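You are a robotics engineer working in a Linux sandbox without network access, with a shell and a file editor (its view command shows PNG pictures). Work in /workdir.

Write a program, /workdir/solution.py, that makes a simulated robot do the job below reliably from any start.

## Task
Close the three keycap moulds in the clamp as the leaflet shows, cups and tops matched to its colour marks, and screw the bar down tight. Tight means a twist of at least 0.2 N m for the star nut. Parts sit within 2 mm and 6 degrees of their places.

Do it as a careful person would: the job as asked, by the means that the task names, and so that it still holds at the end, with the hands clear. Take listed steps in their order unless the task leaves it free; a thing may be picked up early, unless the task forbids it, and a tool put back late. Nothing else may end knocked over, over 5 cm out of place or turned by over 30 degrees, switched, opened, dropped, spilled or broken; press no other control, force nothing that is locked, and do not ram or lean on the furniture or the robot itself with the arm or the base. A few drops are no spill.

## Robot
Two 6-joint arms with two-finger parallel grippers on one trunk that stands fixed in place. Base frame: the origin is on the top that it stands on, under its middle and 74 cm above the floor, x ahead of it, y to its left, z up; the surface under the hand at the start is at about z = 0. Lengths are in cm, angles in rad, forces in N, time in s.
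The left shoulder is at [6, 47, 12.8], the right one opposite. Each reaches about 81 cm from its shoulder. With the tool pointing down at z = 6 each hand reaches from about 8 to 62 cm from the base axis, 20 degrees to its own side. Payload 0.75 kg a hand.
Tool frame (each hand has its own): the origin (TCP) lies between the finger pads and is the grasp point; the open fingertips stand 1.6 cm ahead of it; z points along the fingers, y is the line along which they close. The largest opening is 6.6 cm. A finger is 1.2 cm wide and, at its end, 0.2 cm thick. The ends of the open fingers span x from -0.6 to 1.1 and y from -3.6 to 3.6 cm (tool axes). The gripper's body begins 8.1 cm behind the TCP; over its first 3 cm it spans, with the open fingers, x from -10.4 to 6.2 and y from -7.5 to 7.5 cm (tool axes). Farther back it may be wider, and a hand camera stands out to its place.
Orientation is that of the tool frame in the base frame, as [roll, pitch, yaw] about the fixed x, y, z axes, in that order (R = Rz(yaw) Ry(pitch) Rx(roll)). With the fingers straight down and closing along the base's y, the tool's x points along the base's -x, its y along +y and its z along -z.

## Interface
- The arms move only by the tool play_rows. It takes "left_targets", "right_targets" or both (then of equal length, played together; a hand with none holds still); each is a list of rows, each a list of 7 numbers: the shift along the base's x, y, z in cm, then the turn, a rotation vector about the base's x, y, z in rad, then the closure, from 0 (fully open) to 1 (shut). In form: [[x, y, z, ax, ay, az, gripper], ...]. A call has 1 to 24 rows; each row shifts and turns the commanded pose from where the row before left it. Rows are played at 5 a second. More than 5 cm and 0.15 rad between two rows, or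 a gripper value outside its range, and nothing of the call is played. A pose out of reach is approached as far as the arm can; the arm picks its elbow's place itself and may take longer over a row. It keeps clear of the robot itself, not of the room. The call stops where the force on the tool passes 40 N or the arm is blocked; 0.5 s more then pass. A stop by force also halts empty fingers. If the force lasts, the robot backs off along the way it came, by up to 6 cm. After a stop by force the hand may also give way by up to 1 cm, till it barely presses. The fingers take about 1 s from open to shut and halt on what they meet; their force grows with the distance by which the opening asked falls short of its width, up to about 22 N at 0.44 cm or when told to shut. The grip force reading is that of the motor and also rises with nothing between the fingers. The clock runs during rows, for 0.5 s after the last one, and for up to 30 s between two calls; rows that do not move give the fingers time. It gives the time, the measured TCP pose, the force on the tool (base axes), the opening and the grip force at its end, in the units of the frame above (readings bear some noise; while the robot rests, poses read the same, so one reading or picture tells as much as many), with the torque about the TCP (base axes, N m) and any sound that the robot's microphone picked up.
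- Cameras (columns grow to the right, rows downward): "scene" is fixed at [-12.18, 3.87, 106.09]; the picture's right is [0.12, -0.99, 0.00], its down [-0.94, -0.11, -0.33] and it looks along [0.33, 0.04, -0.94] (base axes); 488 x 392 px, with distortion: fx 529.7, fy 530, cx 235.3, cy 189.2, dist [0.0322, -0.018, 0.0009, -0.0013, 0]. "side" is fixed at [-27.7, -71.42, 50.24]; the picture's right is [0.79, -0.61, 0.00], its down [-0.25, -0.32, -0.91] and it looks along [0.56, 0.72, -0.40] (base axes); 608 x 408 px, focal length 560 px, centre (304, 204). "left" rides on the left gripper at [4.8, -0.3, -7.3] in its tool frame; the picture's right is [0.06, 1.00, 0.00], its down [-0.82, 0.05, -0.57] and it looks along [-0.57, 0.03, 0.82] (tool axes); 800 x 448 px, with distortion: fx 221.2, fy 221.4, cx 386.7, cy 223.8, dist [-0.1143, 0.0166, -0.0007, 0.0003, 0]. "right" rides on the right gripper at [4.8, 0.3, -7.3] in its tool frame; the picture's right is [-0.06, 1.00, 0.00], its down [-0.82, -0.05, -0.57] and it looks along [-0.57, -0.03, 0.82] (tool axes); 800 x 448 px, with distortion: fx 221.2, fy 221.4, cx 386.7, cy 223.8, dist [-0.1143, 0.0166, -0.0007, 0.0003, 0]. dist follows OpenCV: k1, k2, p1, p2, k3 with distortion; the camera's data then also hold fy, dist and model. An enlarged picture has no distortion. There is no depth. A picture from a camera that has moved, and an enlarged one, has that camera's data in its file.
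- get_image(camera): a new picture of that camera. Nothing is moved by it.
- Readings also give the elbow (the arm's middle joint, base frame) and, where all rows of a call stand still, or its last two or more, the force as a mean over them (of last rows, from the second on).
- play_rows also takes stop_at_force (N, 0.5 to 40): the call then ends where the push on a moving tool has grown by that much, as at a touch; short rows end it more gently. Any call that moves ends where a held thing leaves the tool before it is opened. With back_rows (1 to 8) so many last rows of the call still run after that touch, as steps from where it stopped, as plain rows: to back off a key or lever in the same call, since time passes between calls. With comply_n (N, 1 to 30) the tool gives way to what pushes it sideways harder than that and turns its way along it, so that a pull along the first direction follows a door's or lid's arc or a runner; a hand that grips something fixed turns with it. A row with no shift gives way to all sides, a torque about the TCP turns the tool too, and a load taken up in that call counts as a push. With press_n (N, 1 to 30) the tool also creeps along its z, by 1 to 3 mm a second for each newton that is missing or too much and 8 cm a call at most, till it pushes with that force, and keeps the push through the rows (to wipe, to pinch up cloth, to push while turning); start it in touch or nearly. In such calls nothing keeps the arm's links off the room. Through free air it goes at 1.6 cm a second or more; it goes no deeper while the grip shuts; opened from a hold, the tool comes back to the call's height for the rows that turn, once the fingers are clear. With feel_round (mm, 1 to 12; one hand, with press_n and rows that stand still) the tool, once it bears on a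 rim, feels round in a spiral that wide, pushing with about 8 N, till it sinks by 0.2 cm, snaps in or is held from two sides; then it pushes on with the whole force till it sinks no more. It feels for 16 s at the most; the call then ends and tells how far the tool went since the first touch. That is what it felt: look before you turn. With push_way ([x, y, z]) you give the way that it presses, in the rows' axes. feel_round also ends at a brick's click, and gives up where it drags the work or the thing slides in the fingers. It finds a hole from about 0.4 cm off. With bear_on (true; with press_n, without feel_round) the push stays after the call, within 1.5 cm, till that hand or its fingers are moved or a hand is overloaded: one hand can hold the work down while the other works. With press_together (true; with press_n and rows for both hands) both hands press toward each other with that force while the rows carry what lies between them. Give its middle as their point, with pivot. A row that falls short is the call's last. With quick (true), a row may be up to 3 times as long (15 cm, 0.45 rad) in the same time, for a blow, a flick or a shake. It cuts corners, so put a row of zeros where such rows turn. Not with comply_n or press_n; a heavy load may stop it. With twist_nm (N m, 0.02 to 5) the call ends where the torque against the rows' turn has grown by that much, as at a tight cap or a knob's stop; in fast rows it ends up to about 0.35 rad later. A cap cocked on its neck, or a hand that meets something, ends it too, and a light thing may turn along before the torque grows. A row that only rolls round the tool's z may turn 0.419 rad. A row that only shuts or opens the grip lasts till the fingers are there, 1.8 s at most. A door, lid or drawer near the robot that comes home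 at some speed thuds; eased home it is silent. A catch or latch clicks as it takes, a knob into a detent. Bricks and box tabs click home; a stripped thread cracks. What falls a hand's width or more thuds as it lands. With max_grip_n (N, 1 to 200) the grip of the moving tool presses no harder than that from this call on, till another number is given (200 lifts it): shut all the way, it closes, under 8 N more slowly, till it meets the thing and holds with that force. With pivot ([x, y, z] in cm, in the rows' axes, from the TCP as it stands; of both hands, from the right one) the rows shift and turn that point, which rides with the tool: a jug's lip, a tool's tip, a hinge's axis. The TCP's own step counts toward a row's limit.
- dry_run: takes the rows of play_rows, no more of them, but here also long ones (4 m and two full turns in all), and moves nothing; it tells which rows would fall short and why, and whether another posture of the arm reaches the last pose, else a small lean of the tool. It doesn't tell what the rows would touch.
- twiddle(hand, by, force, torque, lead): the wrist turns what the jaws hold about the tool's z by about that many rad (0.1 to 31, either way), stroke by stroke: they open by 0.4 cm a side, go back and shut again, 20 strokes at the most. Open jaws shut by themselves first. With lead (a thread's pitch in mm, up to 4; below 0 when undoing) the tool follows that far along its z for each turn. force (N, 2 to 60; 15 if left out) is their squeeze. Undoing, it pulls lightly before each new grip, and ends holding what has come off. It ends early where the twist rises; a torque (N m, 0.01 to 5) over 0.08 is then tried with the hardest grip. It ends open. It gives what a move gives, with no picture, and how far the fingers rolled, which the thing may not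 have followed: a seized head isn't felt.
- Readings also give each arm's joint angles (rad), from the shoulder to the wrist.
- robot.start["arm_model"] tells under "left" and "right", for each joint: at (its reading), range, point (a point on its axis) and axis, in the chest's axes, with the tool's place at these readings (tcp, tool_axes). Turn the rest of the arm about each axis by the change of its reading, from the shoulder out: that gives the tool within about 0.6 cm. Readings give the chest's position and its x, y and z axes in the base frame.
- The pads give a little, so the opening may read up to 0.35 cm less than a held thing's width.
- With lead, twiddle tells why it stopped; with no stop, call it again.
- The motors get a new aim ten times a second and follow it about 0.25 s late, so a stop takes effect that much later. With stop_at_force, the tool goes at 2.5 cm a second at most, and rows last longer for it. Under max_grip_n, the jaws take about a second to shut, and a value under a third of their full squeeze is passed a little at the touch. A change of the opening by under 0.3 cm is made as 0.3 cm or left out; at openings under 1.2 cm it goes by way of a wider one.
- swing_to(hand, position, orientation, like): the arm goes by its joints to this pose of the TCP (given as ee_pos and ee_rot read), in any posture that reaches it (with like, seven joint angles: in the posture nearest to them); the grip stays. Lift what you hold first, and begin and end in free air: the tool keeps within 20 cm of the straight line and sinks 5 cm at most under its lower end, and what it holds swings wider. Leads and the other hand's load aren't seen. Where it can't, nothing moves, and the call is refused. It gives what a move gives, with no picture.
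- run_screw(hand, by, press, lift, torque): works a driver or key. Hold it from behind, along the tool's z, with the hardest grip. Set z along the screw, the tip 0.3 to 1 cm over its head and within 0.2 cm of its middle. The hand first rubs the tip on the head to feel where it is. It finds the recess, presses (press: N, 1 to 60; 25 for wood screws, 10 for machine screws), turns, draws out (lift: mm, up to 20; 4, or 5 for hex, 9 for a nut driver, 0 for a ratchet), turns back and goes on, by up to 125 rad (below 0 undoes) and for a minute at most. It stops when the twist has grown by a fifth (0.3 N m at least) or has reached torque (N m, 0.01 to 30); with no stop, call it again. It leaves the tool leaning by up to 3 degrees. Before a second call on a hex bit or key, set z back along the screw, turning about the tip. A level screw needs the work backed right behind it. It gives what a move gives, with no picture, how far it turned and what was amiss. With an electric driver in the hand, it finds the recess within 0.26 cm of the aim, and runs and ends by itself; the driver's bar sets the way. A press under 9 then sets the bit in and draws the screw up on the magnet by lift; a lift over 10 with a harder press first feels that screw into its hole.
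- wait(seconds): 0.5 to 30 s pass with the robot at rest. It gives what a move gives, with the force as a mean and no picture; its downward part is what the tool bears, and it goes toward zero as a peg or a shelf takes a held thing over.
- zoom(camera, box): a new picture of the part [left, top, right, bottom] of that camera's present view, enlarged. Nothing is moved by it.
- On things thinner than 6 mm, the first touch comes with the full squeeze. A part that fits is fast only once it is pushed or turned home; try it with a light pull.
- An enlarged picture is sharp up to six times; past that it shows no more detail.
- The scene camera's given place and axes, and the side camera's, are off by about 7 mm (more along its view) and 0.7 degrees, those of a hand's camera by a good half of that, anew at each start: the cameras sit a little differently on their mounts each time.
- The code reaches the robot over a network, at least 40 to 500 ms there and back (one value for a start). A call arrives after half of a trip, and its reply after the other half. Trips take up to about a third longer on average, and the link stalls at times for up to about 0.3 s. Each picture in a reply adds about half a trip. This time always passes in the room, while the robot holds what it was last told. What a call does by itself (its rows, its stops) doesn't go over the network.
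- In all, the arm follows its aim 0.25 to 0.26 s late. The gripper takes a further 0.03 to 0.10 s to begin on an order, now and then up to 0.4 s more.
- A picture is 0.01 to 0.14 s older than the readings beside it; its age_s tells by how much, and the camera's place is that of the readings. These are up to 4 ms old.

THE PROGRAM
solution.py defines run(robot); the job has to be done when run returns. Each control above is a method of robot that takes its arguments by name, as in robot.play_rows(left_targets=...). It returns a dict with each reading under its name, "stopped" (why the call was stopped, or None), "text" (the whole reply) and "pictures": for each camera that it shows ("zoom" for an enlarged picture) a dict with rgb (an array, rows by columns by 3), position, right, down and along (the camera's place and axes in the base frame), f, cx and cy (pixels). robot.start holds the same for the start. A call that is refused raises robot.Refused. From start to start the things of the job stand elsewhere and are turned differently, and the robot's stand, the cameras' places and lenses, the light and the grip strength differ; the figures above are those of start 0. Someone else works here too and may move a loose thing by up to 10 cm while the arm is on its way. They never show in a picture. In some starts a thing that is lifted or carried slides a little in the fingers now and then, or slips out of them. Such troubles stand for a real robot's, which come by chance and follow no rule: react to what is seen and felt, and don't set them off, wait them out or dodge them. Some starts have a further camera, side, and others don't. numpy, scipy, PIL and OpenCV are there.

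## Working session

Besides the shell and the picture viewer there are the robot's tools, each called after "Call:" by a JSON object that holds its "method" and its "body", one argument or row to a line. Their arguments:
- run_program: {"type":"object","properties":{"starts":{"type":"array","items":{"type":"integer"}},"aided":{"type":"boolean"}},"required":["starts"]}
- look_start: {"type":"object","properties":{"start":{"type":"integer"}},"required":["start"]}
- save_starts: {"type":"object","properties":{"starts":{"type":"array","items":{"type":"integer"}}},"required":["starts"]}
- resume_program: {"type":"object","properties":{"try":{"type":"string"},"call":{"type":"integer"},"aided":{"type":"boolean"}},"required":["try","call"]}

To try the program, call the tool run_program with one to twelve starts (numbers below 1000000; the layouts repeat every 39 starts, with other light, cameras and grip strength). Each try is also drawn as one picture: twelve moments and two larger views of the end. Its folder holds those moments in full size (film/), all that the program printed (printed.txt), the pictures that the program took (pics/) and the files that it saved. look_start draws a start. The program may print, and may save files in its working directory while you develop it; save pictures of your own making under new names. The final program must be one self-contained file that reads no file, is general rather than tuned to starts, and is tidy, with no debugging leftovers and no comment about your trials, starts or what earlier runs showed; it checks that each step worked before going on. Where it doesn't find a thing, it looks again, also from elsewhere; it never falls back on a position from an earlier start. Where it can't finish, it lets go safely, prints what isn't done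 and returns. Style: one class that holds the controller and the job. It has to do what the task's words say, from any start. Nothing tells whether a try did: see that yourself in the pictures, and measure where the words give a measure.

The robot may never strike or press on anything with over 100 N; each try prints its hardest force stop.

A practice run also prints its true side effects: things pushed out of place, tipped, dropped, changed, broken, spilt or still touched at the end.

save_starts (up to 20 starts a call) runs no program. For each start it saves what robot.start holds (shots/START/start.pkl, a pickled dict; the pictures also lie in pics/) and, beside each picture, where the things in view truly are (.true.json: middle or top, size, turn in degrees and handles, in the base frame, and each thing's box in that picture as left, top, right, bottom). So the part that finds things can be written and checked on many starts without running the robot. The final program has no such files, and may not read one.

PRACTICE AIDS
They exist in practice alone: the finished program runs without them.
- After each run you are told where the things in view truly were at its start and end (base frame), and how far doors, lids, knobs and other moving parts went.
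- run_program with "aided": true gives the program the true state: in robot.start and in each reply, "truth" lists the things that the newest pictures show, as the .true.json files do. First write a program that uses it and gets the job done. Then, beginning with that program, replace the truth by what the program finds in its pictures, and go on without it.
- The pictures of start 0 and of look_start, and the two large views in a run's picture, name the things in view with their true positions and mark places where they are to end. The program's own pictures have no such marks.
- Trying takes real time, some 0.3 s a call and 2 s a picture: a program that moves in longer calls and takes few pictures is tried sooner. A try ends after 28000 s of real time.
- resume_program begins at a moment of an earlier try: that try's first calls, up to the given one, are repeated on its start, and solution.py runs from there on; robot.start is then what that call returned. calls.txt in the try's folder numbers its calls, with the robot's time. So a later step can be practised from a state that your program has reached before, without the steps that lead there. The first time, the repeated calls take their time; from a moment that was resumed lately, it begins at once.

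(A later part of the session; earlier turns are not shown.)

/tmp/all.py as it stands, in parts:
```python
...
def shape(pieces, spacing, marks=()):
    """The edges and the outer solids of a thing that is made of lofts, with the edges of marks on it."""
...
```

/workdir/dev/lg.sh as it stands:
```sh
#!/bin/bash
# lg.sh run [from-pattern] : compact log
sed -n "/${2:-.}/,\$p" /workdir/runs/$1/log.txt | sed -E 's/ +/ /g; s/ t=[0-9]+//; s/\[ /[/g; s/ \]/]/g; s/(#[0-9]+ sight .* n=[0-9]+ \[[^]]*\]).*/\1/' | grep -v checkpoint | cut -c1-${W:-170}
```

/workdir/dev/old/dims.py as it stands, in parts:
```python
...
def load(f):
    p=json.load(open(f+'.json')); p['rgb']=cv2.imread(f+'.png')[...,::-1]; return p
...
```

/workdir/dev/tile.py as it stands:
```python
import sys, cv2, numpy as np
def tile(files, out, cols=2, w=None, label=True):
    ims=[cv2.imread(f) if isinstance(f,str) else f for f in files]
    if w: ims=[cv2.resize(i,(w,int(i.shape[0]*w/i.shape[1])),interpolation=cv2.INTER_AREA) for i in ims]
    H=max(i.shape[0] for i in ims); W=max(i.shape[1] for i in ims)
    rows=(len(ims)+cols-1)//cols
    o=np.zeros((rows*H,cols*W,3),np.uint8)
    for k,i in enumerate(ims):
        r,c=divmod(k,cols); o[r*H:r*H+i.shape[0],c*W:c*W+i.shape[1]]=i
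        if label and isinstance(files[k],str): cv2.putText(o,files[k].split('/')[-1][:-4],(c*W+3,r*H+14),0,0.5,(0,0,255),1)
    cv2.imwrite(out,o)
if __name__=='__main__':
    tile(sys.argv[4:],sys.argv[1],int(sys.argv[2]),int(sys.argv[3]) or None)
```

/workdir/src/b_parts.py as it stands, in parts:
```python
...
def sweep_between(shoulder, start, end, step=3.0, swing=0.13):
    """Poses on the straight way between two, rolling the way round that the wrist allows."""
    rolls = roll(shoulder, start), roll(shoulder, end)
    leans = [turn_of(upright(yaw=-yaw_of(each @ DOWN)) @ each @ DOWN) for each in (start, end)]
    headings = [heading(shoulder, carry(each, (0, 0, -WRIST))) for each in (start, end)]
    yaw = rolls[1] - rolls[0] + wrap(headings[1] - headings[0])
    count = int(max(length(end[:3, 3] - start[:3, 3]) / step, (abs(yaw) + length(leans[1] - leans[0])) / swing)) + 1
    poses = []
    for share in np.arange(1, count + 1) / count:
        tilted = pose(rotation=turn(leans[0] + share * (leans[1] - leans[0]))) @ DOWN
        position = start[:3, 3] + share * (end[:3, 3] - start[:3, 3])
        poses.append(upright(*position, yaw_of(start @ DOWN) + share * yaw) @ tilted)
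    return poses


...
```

```bash
cd /workdir && for r in 50 46 52 45; do W=170 dev/lg.sh 048_start$r PLAN | grep -E "PLAN|hovering|ENDS|RESULT|MISHAP|stopped"; done
```

```text
[26] PLAN 0.9431193447706376 ('left', False)
[34] MISHAP the bar is not where it was
[46] PLAN 0.11050552717840478 ('left', False)
[83] hovering 0 [0.1 -0.3 -29.1 0.1 -0.2 0.3] [-1.1 3.5 -0.2 0.03 0.03 -0.05] 0.9
[102] hovering 1 [0.1 -0.2 -29. 0.2 0.1 -0.2] [-0.4 -2. -5.1 0.11 -0.01 0.03] -0.2
[132] hovering 2 [-0. -0.3 -28.6 0.3 -0. 0.2] [0. -1.1 -5.5 0.05 -0.04 0.09] 1.2
[152] ENDS [-10.172 -0.083 3.651 10.227 0.002 3.818]
[152] RESULT True
[155] stopped stopped in row 15 (left hand): the held thing left the tool; the commanded pose is now the measured one 0.0 [-1.3 -0.4 2.5 0.09 0.04 0.01]
[26] PLAN 0.06647083074120137 ('right', False)
[55] hovering 0 [0.1 0.1 -29.6 0.1 0.2 0.1] [-0.1 -3.1 -1.3 0.03 0.04 0.04] 1.3
[74] hovering 1 [0.3 -0.4 -28.9 -0.1 -0. -0.1] [2. 6. -3. -0.02 -0.05 -0.05] 1.0
[95] hovering 2 [0.3 0.4 -29.1 0.1 0.2 -0.1] [-1.1 -2.8 -0.1 -0.17 0.08 0.01] -0.4
[122] hovering 3 [-0.5 -0.2 -29.2 -0.2 0.1 0.] [0.1 -2.3 -0.3 -0.1 0.1 0.07] 0.9
[133] RESULT False
[144] hovering 0 [0.2 -0. -28.5 -0.2 -0.1 0.1] [-1.4 -2.2 -0.5 -0.04 -0.06 -0.06] 0.7
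[178] hovering 1 [0.1 -0.7 -28.8 -0.1 0.1 0.1] [0.1 -3.9 -1.2 0.03 -0.08 -0.03] 1.4
[205] hovering 2 [0.4 -0.2 -28.9 -0. -0.1 0.1] [-0.9 -2.3 -3.9 0.04 -0.05 0.02] 0.2
[241] hovering 3 [0.4 -0.3 -28.4 -0.1 0. -0.] [-0.9 -1.5 -0.6 -0.13 0.11 0.06] 0.2
[263] RESULT False
[264] stopped stopped in row 11 (right hand): the held thing left the tool; the commanded pose is now the measured one 0.0 [-1.5 -4.9 -2.8 0.05 -0.07 -0.01]
[29] PLAN 0.6896109559554388 ('left', False)
[64] hovering 0 [0.1 -0.2 -27.3 -0. -0.2 -0.1] [1.4 -0.4 0.8 0.09 -0.04 -0.07] 1.2
[84] ENDS [-10.201 0.021 3.792 10.199 -0. 3.727]
[84] RESULT True
[87] stopped stopped in row 10 (left hand): the held thing left the tool; the commanded pose is now the measured one 0.0 [0.5 -0.9 0.5 0.03 0.01 0.03]
[28] PLAN 0.1225601967803403 ('left', False)
[57] hovering 0 [0.7 0.1 -28. -0. -0. 0.] [1. -0.9 1. 0.2 -0.04 0.04] 1.1
[73] ENDS [-10.155 0.032 4.961 10.245 0.048 4.947]
[89] hovering 1 [0. -0.2 -27.3 -0.1 -0. -0.1] [-2.8 3.5 -2.7 0.02 -0.05 0.03] 1.3
[124] hovering 2 [-0.4 -0.4 -27.5 0.1 -0.1 0.] [0. -1. 0. 0.2 -0.01 0.03] 1.7
[141] ENDS [-10.172 0.113 4.918 10.228 0.089 4.914]
[157] hovering 3 [0.6 -0.1 -29.8 -0.2 0.2 0.2] [-0.1 -0.4 -4.6 0.08 -0.04 -0.06] 0.9
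[169] RESULT False
[179] hovering 0 [-0.3 0.1 -29.4 0.2 0.1 -0.3] [2.6 -5.6 -2.1 0.13 0.04 -0.04] 0.9
[195] ENDS [-10.14 0.068 4.99 10.26 0.003 4.972]
[210] hovering 1 [0.2 0.7 -29. 0.1 -0.1 -0.1] [-2.7 3.1 -2.2 0.14 0.05 0.01] 0.8
[239] hovering 2 [-0.5 1. -29.5 0.1 0.1 -0.] [0.4 -1.7 -4.4 0.2 0. 0.05] 0.1
[259] hovering 3 [-0. 0.2 -28. -0. -0. -0.2] [-0.5 -0.6 2.3 -0.07 0.09 -0.13] 3.0
[267] RESULT False
[275] hovering 0 [0.6 -0.2 -27.4 0. 0. -0.2] [0.3 -0.5 0. 0.19 0.05 -0.01] 1.8
[293] hovering 1 [-0.2 -0.1 -28.5 0.2 -0.3 -0.] [-0.7 -0.2 1.8 -0.01 0.03 -0.18] 0.0
[316] hovering 2 [-0.6 0. -29. 0.1 0.2 -0.2] [-1. -0.1 -0.5 0.2 -0.03 0.03] 0.6
[334] hovering 3 [-0.2 -0.3 -28. -0.2 -0.1 -0.1] [-0.1 -1.1 1.1 0.05 -0.01 0.04] 0.9
[345] RESULT False
```

```bash
cd /workdir && W=175 dev/lg.sh 048_start52 "at grip" | sed -E 's/n=[0-9]+ \[[^]]*\]//' ; echo; W=175 dev/lg.sh 048_start46 "at grip" | sed -E 's/n=[0-9]+ \[[^]]*\]//' | uniq -f2 | head -52
```

```text
[48] at grip [0.1 -0.4 -0.1 -0.3 -0.2 0.5] [-3.6 3.5 0.5 -0.04 -0.02 0.08]
[49] gap 2.96 23.9
[53] #8 hold bar [33.21 3.8 2.42 0.73 -0.02 93.19] q=0.88  [0.3 0. 0.2 0. -0.2 0.]
[58] #9 hold bar [28.95 -0.3 8.77 -0.9 -0.6 91.86] q=0.80  [0.2 -0.1 0.4 0. -0.2 -0.]
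[58] #10 sight clamp [25.46 -2.23 -0.18 0.13 0.74 91.97] q=0.90 
[58] #11 bearer clamp [25.56 -2.16 -0. 0.01 0.03 91.91] q=0.88  [-0. 0. -0. 0.02 0.01 -0.03]
[58] #12 bearer clamp [25.56 -2.16 -0. 0.01 0.03 91.91] q=0.88  [-0. 0. -0. 0.02 0.01 -0.03]
[58] #13 bearer clamp [25.56 -2.16 -0. 0.01 0.03 91.91] q=0.88  [-0. 0. -0. 0.02 0.01 -0.03]
[64] hovering 0 [0.1 -0.2 -27.3 -0. -0.2 -0.1] [1.4 -0.4 0.8 0.09 -0.04 -0.07] 1.2
[65] lower [-0.2 0.4 -24.5 0.1 -0.1 -0.1] [1.6 -1.1 2. 0.15 0.02 -0.06]
[66] lower [-0.1 0.4 -21.6 0.2 -0.1 -0.1] [1.2 -1.3 1.1 0.15 0. -0.07]
[67] lower [-0.2 1. -18.4 0.1 -0.1 -0.1] [1.7 -0.8 1.1 0.17 0.03 -0.06]
[68] lower [0.1 0.3 -16.3 0. 0.1 0.] [0.5 -1.6 1.2 0.14 0.01 0.08]
[71] #14 hold bar [25.57 -2.16 6.12 -0.24 0.02 91.89] q=0.78  [0.4 -0.1 0.4 -0. -0.1 -0.]
[72] lower [0.8 -0.6 -10.7 -0. -0.1 0.2] [-0.5 1.9 -0.4 -0.02 -0.09 0.12]
[73] lower [1. -0.6 -7.9 -0.3 -0.2 0.2] [-1.2 1.7 -1.2 0.15 -0.02 0.02]
[76] #15 hold bar [25.48 -2.03 5.34 0.23 -0. 91.74] q=0.82  [0. -0. -0.1 0. -0.1 0.]
[77] lower [0.3 0. -3.8 -0.4 -0.2 0.2] [-0.3 -0.1 0.3 0.13 0.01 -0.06]
[78] lower [0.1 0.4 -0.4 -0.1 -0.2 0.] [-0.5 -1.8 1.4 0.18 0. 0.01]
[79] lower [0.3 -0.3 4.2 0. -0.1 0.] [-0.4 -1.8 1.5 0.15 0.02 -0.04]
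[80] lower [0. 0.2 6.9 0.1 -0.1 0.] [0.6 -1. 0.6 0.21 -0.01 -0.02]
[81] lower [-0.1 0.4 8.1 0.1 -0.1 0.] [0.4 -2.6 1.9 0.16 -0.07 -0.05]
[84] #16 hold bar [25.59 -2.14 3.77 -0.09 0.17 91.88] q=0.80  [0. -0. 0.1 0. 0.1 0.]
[84] ENDS [-10.201 0.021 3.792 10.199 -0. 3.727]
[84] RESULT True
[87] stopped stopped in row 10 (left hand): the held thing left the tool; the commanded pose is now the measured one 0.0 [0.5 -0.9 0.5 0.03 0.01 0.03]

[40] at grip [0.9 0. 0.7 0.2 -0.3 -0.4] [0. -0.8 2. 0.01 -0.06 -0.07]
[41] gap 2.95 32.7
[45] #8 hold bar [31.6 -0.14 2.3 0.27 0.41 87.43] q=0.83  [0.3 0. -0.1 -0. -0.4 0.2]
[50] #9 hold bar [18.1 -3.6 8.9 0.15 -1.01 78.73] q=0.78  [0.3 0.4 -0.3 -0. 0.2 -0.1]
[50] #10 sight clamp [20.76 -4.11 -0.02 -0.05 0.08 79.94] q=0.78 
[50] #11 bearer clamp [20.78 -4.09 -0. 0.01 -0.01 79.94] q=0.75  [0. -0.01 -0. 0.01 -0.01 0.01]
[55] hovering 0 [0.1 0.1 -29.6 0.1 0.2 0.1] [-0.1 -3.1 -1.3 0.03 0.04 0.04] 1.3
[56] lower [0.5 -0.6 -26. -0.1 0.2 0.1] [-0.1 1.5 0.7 -0.16 -0.03 -0.04]
[57] lower [0.4 -1.3 -24.2 -0.2 0.2 -0.] [-0.3 0.2 5.2 -0.09 0. -0.07]
[58] lower [0.4 -1.2 -24.2 -0.2 0.2 -0.] [0.1 1.2 8.1 -0.11 -0.01 -0.08]
[59] lower [0.4 -1.2 -24.1 -0.3 0.2 -0.] [0.1 3. 9.8 -0.3 0.02 -0.11]
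[62] #14 hold bar [20.74 -3.99 7. -0.03 -0.11 80.] q=0.77  [0. 0. 0.2 -0. 0.2 -0.]
[69] #15 hold bar [17.97 -3.64 8.73 0.1 -0.56 79.66] q=0.80  [-0. 0. -0.3 -0. -0.4 -0.]
[69] #16 sight clamp [20.76 -4.09 0.04 0.25 0.16 80.] q=0.76 
[69] #17 bearer clamp [20.8 -4.1 -0. -0.03 -0.04 80.14] q=0.74  [-0. -0. -0. -0.04 -0.01 0.14]
[74] hovering 1 [0.3 -0.4 -28.9 -0.1 -0. -0.1] [2. 6. -3. -0.02 -0.05 -0.05] 1.0
[75] lower [0.2 0.8 -24. 0.1 -0. -0.1] [-0.8 -2.7 -1.5 0. -0.03 -0.01]
[76] lower [-0.2 -0.4 -21.7 -0.1 0. -0.1] [0.6 -1.2 3.1 -0.03 -0.01 0.04]
[77] lower [-0.2 -0.3 -19.5 -0. -0.1 -0.1] [0.1 -3.2 3.3 0.08 -0.02 0.03]
[78] lower [-0.1 -0.4 -17.7 -0.1 0. -0.1] [0.6 0.2 3.9 0.05 -0.04 -0.01]
[79] lower [-0.3 -0.2 -16.8 -0.1 0. -0.1] [-0.9 -2.9 3.6 0.17 -0.05 -0.01]
[82] #20 hold bar [20.79 -4.04 6.42 1.33 -1.57 80.4] q=0.74  [-0.4 0. -1.2 0. -1.8 -0.1]
[89] #21 hold bar [17.82 -3.63 8.96 1.79 -2.79 80.25] q=0.81  [0.3 0.2 -0.5 -0. -1.1 -0.]
[89] #22 sight clamp [20.79 -4.12 -0.03 -0.06 -0.02 79.99] q=0.79 
[89] #23 bearer clamp [20.79 -4.12 -0. -0.02 -0. 80.02] q=0.73  [0. -0.01 -0. -0.02 0.01 0.03]
[95] hovering 2 [0.3 0.4 -29.1 0.1 0.2 -0.1] [-1.1 -2.8 -0.1 -0.17 0.08 0.01] -0.4
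[96] lower [0.4 0. -24.9 -0.2 0.1 -0.] [-0.3 0.8 0.6 -0.18 0. -0.06]
[97] lower [0.2 -0.5 -22.7 0.1 0.1 -0.] [-0.8 0.4 2.2 0. -0.05 -0.05]
[98] lower [0.1 -0.8 -20.8 0.1 0.1 -0.] [-0.2 -1.1 5.3 0.06 -0.02 -0.03]
[99] lower [0.4 -0.5 -18.3 -0.1 0.1 -0.] [-0.4 -0.3 3.6 0.09 -0.06 -0.06]
[100] lower [-0. -0.5 -17.2 -0.1 0.1 -0.] [-0.2 -0.3 4.2 0.07 -0.03 -0.01]
[103] #26 hold bar [20.8 -4.02 6.49 1.05 -1.31 80.19] q=0.74  [-0.6 -0.1 -1.8 0. -1.5 -0.1]
[104] lower [0.1 -0.2 -13.9 -0.1 0.1 -0.] [-0.6 -1.1 3.4 0.05 -0.06 -0.03]
[105] lower [-0.1 0. -9.5 0.2 -0.1 -0.] [-0.8 -0.7 3.9 0. -0.03 -0.04]
[108] #27 hold bar [20.77 -4.11 5.92 3.4 -4. 80.14] q=0.72  [0.4 0.1 -2.1 0. -3.6 -0.]
[115] #28 hold bar [17.89 -3.64 9.41 5.67 -7.39 80.29] q=0.76  [-0. 0.1 -0.5 -0. -0.4 -0.]
[115] #29 sight clamp [20.79 -4.11 0. -0.14 -0.09 79.85] q=0.79 
[115] #30 bearer clamp [20.78 -4.1 -0. -0.01 -0.01 79.89] q=0.75  [0. -0.01 -0. -0.01 0. 0.03]
[122] hovering 3 [-0.5 -0.2 -29.2 -0.2 0.1 0.] [0.1 -2.3 -0.3 -0.1 0.1 0.07] 0.9
[123] lower [-0.1 0.2 -23.6 0. -0.1 0.2] [0.5 -1.3 -0.2 0. -0.08 0.09]
[124] lower [-0.2 -0.3 -20.7 -0.1 -0. 0.1] [0.8 1.1 2.3 0.11 -0.04 0.09]
[125] lower [-0.1 -0.3 -18.5 -0.1 -0. 0.1] [0.1 0.5 3.7 0.05 -0.04 0.07]
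[126] lower [-0.1 -0.3 -18.5 -0.1 -0. 0.1] [0.4 -1.1 2.9 0.05 -0.02 0.08]
[127] lower [-0.3 -0.3 -17.6 -0.1 -0. 0.1] [0.2 -0.3 4.4 0.03 0. 0.09]
[128] lower [-0.3 -0.2 -16.3 -0.3 -0. 0.1] [0.5 0.6 3.1 0.1 -0.05 0.01]
[131] #33 hold bar [20.77 -4.08 6.41 1.54 -1.75 79.77] q=0.73  [0.1 0. -1.5 0. -1.9 0.]
[133] RESULT False
[138] #34 hold bar [17.86 -3.6 9.66 7.9 -9.52 79.44] q=0.77  [-0.1 -0. -0.5 -0. -0.3 -0.]
[138] #35 sight clamp [20.75 -4.11 0. 0.13 0.08 79.84] q=0.81 
[138] #36 bearer clamp [20.8 -4.12 -0. -0.01 -0.04 79.79] q=0.78  [0.01 -0.02 -0. -0.03 -0.02 -0.05]
[144] hovering 0 [0.2 -0. -28.5 -0.2 -0.1 0.1] [-1.4 -2.2 -0.5 -0.04 -0.06 -0.06] 0.7
[145] lower [-0.7 0.1 -24.9 0.1 0.1 -0.1] [0.4 2.2 -0.7 -0.04 -0.06 -0.06]
```

```bash
cd /workdir/runs; ls 048_start46/ov | sed -n 15,30p; python3 ../dev/tile.py /tmp/t.png 2 900 048_start46/ov/{021*,022*,024*,025*}.jpg; ls 048_start46/pics | sed -n 30,50p
```

```text
015_hold_bar.jpg
016_sight_clamp.jpg
017_bearer_clamp.jpg
018_bearer_clamp.jpg
019_bearer_clamp.jpg
020_hold_bar.jpg
021_hold_bar.jpg
022_sight_clamp.jpg
023_bearer_clamp.jpg
024_bearer_clamp.jpg
025_bearer_clamp.jpg
026_hold_bar.jpg
027_hold_bar.jpg
028_hold_bar.jpg
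029_sight_clamp.jpg
030_bearer_clamp.jpg
018_zoom.png
023_zoom.json
023_zoom.png
031_zoom.json
031_zoom.png
036_zoom.json
036_zoom.png
041_zoom.json
041_zoom.png
052_zoom.json
052_zoom.png
053_zoom.json
053_zoom.png
054_zoom.json
054_zoom.png
058_zoom.json
058_zoom.png
059_zoom.json
059_zoom.png
060_zoom.json
060_zoom.png
```

View /tmp/t.png

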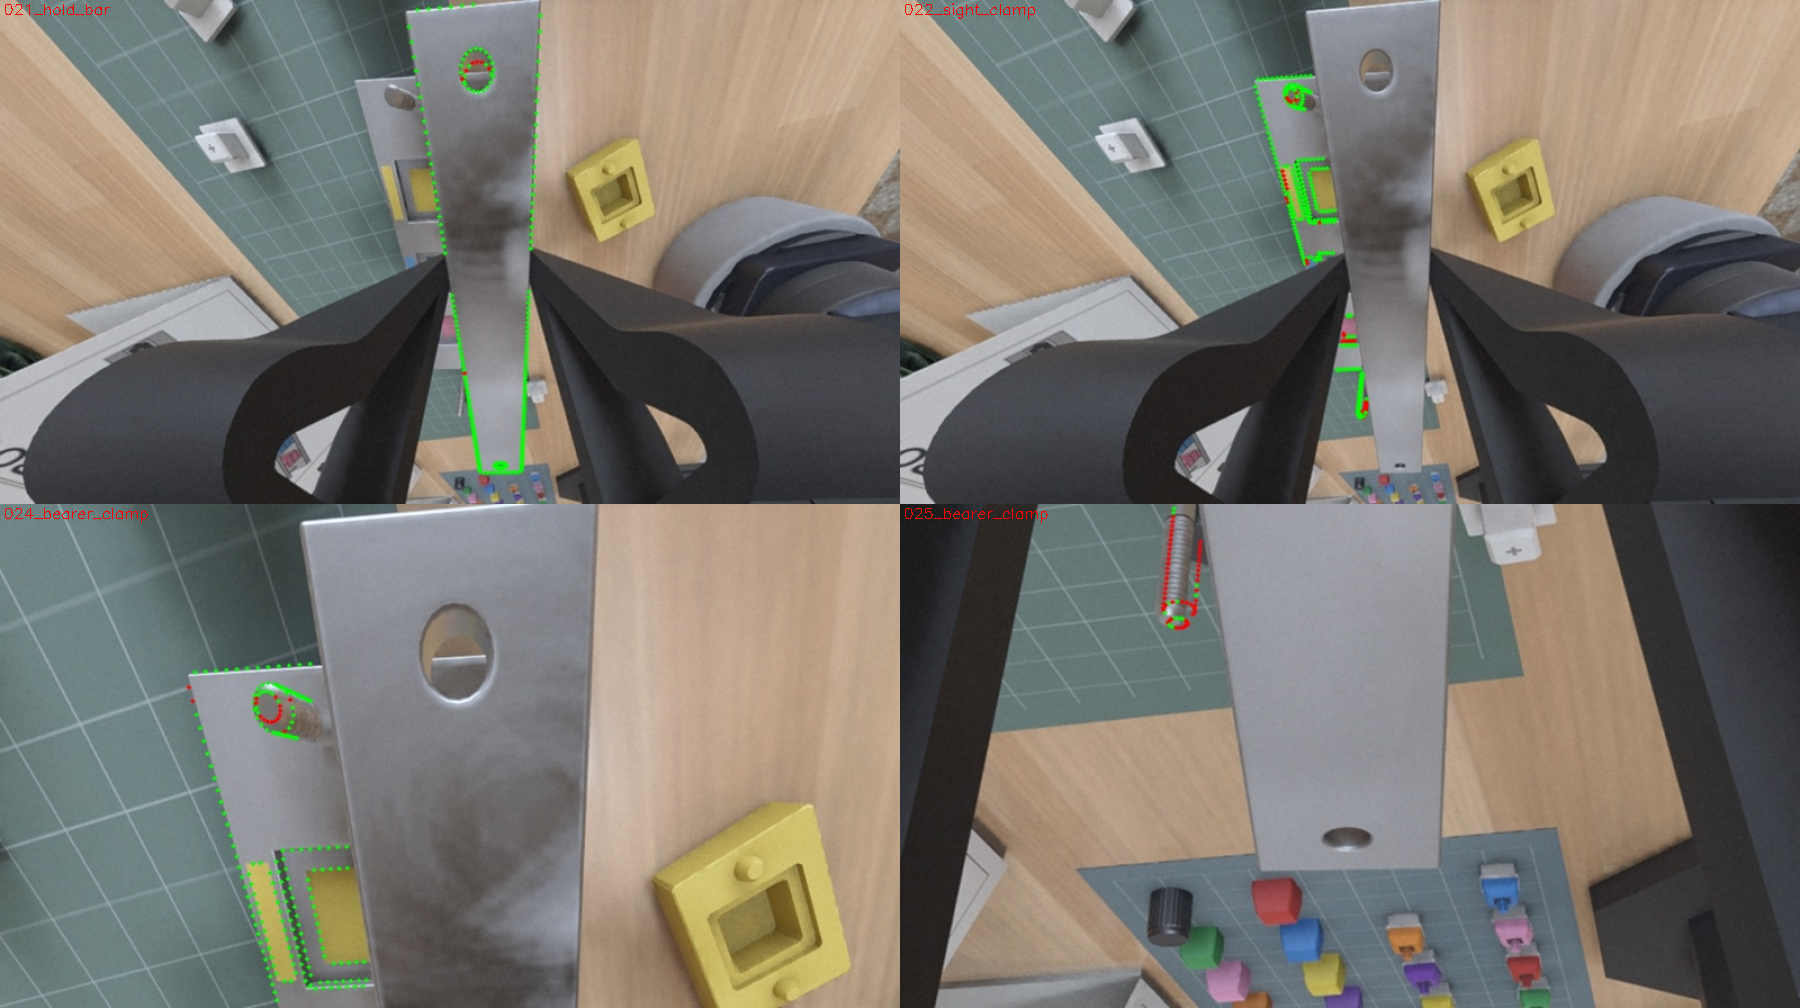

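```bash
cd /workdir/runs; cat > /tmp/near.py <<'EOF'
import sys,glob,json,cv2,numpy as np
r=sys.argv[1]; fs=sorted(glob.glob(f'/workdir/runs/{r}/pics/*_zoom.png')); out=[]
ns=[int(f.split('/')[-1][:-9]) for f in fs]
for f,n in zip(fs,ns):
    j=json.load(open(f[:-4]+'.json'))
    if n-1 in ns and n+1 in ns and j['position'][2]<17.6 and j['position'][2]>12:
        im=cv2.imread(f); w=im.shape[1]; c=im[:int(w*0.36),int(w*0.33):int(w*0.69)]; c=cv2.resize(c,(310,310)); cv2.putText(c,f"{n} z{j['position'][2]:.1f}",(3,15),0,0.5,(0,0,255)); out.append(c)
out=out[:int(sys.argv[2])]
while len(out)%6: out.append(out[0]*0)
cv2.imwrite('/tmp/t.png',np.vstack([np.hstack(out[i:i+6]) for i in range(0,len(out),6)]))
EOF
python3 /tmp/near.py 048_start46 12; cp /tmp/t.png /tmp/t1.png; python3 /tmp/near.py 048_start45 12; python3 -c "
import cv2,numpy as np; cv2.imwrite('/tmp/t.png',np.vstack([cv2.imread('/tmp/t1.png'),cv2.imread('/tmp/t.png')]))"; cd ..;  W=175 dev/lg.sh 048_start45 "at grip" | sed -E 's/n=[0-9]+ \[[^]]*\]//' | grep -vE "bearer|sight" | head -52
```

```text
[43] at grip [-0.2 -0.5 0.3 -1. -0.3 -0.3] [-0.9 1.1 -2.4 -0.11 -0.03 -0.07]
[44] gap 2.92 33.2
[48] #8 hold bar [32.53 3.02 2.4 0.91 -0.16 84.47] q=0.89  [0. 0.2 0.7 0. 0.2 0.2]
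[53] #9 hold bar [25.61 11.97 8.67 0.25 -0.12 85.92] q=0.82  [-0.1 -0.1 -0. 0. 0.2 -0.]
[57] hovering 0 [0.7 0.1 -28. -0. -0. 0.] [1. -0.9 1. 0.2 -0.04 0.04] 1.1
[58] lower [0.5 0.5 -23.6 -0. -0.1 0.4] [0.9 -1.5 0.4 0.14 0.06 -0.03]
[59] lower [0.4 0.2 -19. -0.1 -0.1 0.1] [1. -0.6 1.2 0.1 0.07 -0.06]
[60] lower [0.1 0.3 -16.8 -0.2 -0.1 -0.1] [-1.2 -1. 1.6 0.12 0.07 -0.18]
[63] #14 hold bar [23.18 11.57 6.19 -0.18 0.28 86.83] q=0.83  [0.4 -0.1 0.8 0. -0.4 -0.1]
[64] lower [0.3 0.5 -12.6 -0.2 -0.1 -0.1] [0.8 -0.1 1.8 0.1 0.08 -0.17]
[65] lower [-0. 0.5 -8.5 -0.2 -0.1 0.1] [-0.4 -1.2 -0.4 0.17 -0.02 0.05]
[68] #15 hold bar [23.19 11.52 5.31 -0.32 0.4 86.65] q=0.79  [-0.1 -0. -0. 0. 0. 0.]
[69] lower [0.3 -0. -5.2 0.3 0. 0.2] [-0.7 -0.6 0.1 0.11 0.03 -0.12]
[70] lower [0.3 -0. -4.7 0.1 0. 0.1] [0. 2.3 10. 0.09 0.19 -0.16]
[73] #16 hold bar [23.18 11.59 4.96 -0.14 0.09 86.65] q=0.78  [0.2 -0. 0.4 0. 0.5 0.]
[73] ENDS [-10.155 0.032 4.961 10.245 0.048 4.947]
[80] #17 hold bar [26.05 11.33 8.59 0.97 -1.38 85.81] q=0.83  [-0.3 0.2 0.8 -0. 2. -0.1]
[89] hovering 1 [0. -0.2 -27.3 -0.1 -0. -0.1] [-2.8 3.5 -2.7 0.02 -0.05 0.03] 1.3
[90] lower [-0.2 0.5 -23.7 0.1 0.1 -0.1] [0.6 -1.3 1.5 0.19 0.01 0.06]
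[91] lower [-0.1 1.3 -21. 0.3 0.1 0.1] [-0.1 -0.4 1.9 -0.01 0.04 -0.07]
[92] lower [0.1 1.2 -19.7 0.4 0.1 0.] [-0.9 0.6 2.3 -0.03 0.07 -0.16]
[93] lower [0.1 0.3 -17. 0.2 0.1 0.] [-0.7 -1.1 1.1 0.14 0.06 -0.07]
[96] #22 hold bar [23.17 11.56 6.39 -1.21 0.94 86.8] q=0.78  [-0. -0.1 -0.5 0. -1.1 0.]
[97] lower [0.1 0. -13. 0.3 0.1 0.2] [-0.2 0. 0.7 0.16 0.06 -0.11]
[98] lower [0.7 0. -8.1 -0.3 -0.3 -0.2] [0. -0.2 1.4 0.12 0.1 -0.15]
[101] #23 hold bar [23.09 11.63 5.46 -0.73 1.07 86.98] q=0.80  [0.1 -0.1 -0. 0. -0.2 0.1]
[102] lower [0.5 0.2 -4.2 -0.1 -0.2 -0.1] [-0.1 -0.9 2.5 0.13 0.04 -0.15]
[103] lower [0.4 0. -0.3 -0.1 -0.2 0.1] [-0.8 -0.3 2.5 -0.05 0.06 -0.13]
[104] lower [0.2 0.3 3. -0. -0.2 0.1] [-1.3 0. 2.1 -0.01 0.08 -0.16]
[105] lower [0.1 0.5 7. -0.1 -0.2 0.2] [-0.3 -0.1 1.6 -0.06 0.09 -0.2]
[106] lower [0.1 0.5 7. -0.1 -0.2 0.2] [-1.3 -0.2 2.6 -0.01 0.09 -0.17]
[107] lower [0.2 0.9 7.6 -0. -0.2 0.2] [-1.3 -1.4 2. -0.05 0.07 -0.2]
[110] #24 hold bar [23.11 11.54 4.19 -3.25 3.42 86.42] q=0.77  [-0.2 -0.2 -2.8 -0. -2.9 0.2]
[117] #25 hold bar [26.11 11.41 8.54 0.97 -1.58 86.08] q=0.84  [0.1 0.4 3.6 -0. 4.3 -0.3]
[124] hovering 2 [-0.4 -0.4 -27.5 0.1 -0.1 0.] [0. -1. 0. 0.2 -0.01 0.03] 1.7
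[125] lower [-0. -0.1 -22.4 -0. -0.1 0.1] [1.1 -0.3 1. 0.15 0.08 -0.08]
[126] lower [0.2 0.4 -18.4 0.1 -0.1 0.1] [1. -0.7 1.1 0.14 0.07 -0.01]
[127] lower [0.1 0.7 -17.4 0.1 -0.1 0.1] [0.7 -0.3 2.2 0.15 0.04 -0.06]
[130] #30 hold bar [23.14 11.61 6.32 -0.35 0.38 87.05] q=0.72  [0.2 0. 0.4 0. -0.3 -0.2]
[131] lower [0.7 -0.1 -13.5 0.1 -0.1 0.2] [1.1 0.1 1.7 0.14 0.05 -0.04]
[132] lower [0.8 0.2 -10.4 -0. -0.1 0.1] [0.2 -0.8 0.8 0.15 0.05 -0.11]
[133] lower [0.8 0.2 -9.3 -0. -0. 0.1] [-1. -0.8 1.7 0.15 0.03 -0.13]
[136] #31 hold bar [23.11 11.67 5.42 0.03 -0.13 87.03] q=0.81  [0.1 -0.1 0.8 0. 0.5 0.1]
[137] lower [0.7 0.1 -5.6 0.1 -0. 0.1] [-0.3 -1.7 2. 0.11 0.04 -0.1]
[138] lower [0.8 -0. -4.3 0.1 -0. 0.2] [-1.4 1.5 11.9 0.21 0.16 -0.29]
[141] #32 hold bar [23.08 11.64 4.93 -0.1 0.03 86.91] q=0.78  [0. -0. -0.1 0. -0.1 0.]
[141] ENDS [-10.172 0.113 4.918 10.228 0.089 4.914]
[148] #33 hold bar [26.2 11.3 8.44 1.25 -1.78 86.51] q=0.83  [-0.3 0.1 -0.8 0. 0.4 0.1]
[157] hovering 3 [0.6 -0.1 -29.8 -0.2 0.2 0.2] [-0.1 -0.4 -4.6 0.08 -0.04 -0.06] 0.9
[158] lower [-0.5 1.6 -26.5 0.5 0.1 -0.] [0.1 -0.6 1.3 0.17 0.01 -0.02]
[159] lower [-0.3 1.7 -24.5 0.5 0.1 -0.] [-0.1 -0.4 1.5 0.19 0.03 -0.01]
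[160] lower [-0.2 1. -23. 0.5 0.1 -0.] [-0.3 -0.6 1.4 0.19 0.03 0.03]
```

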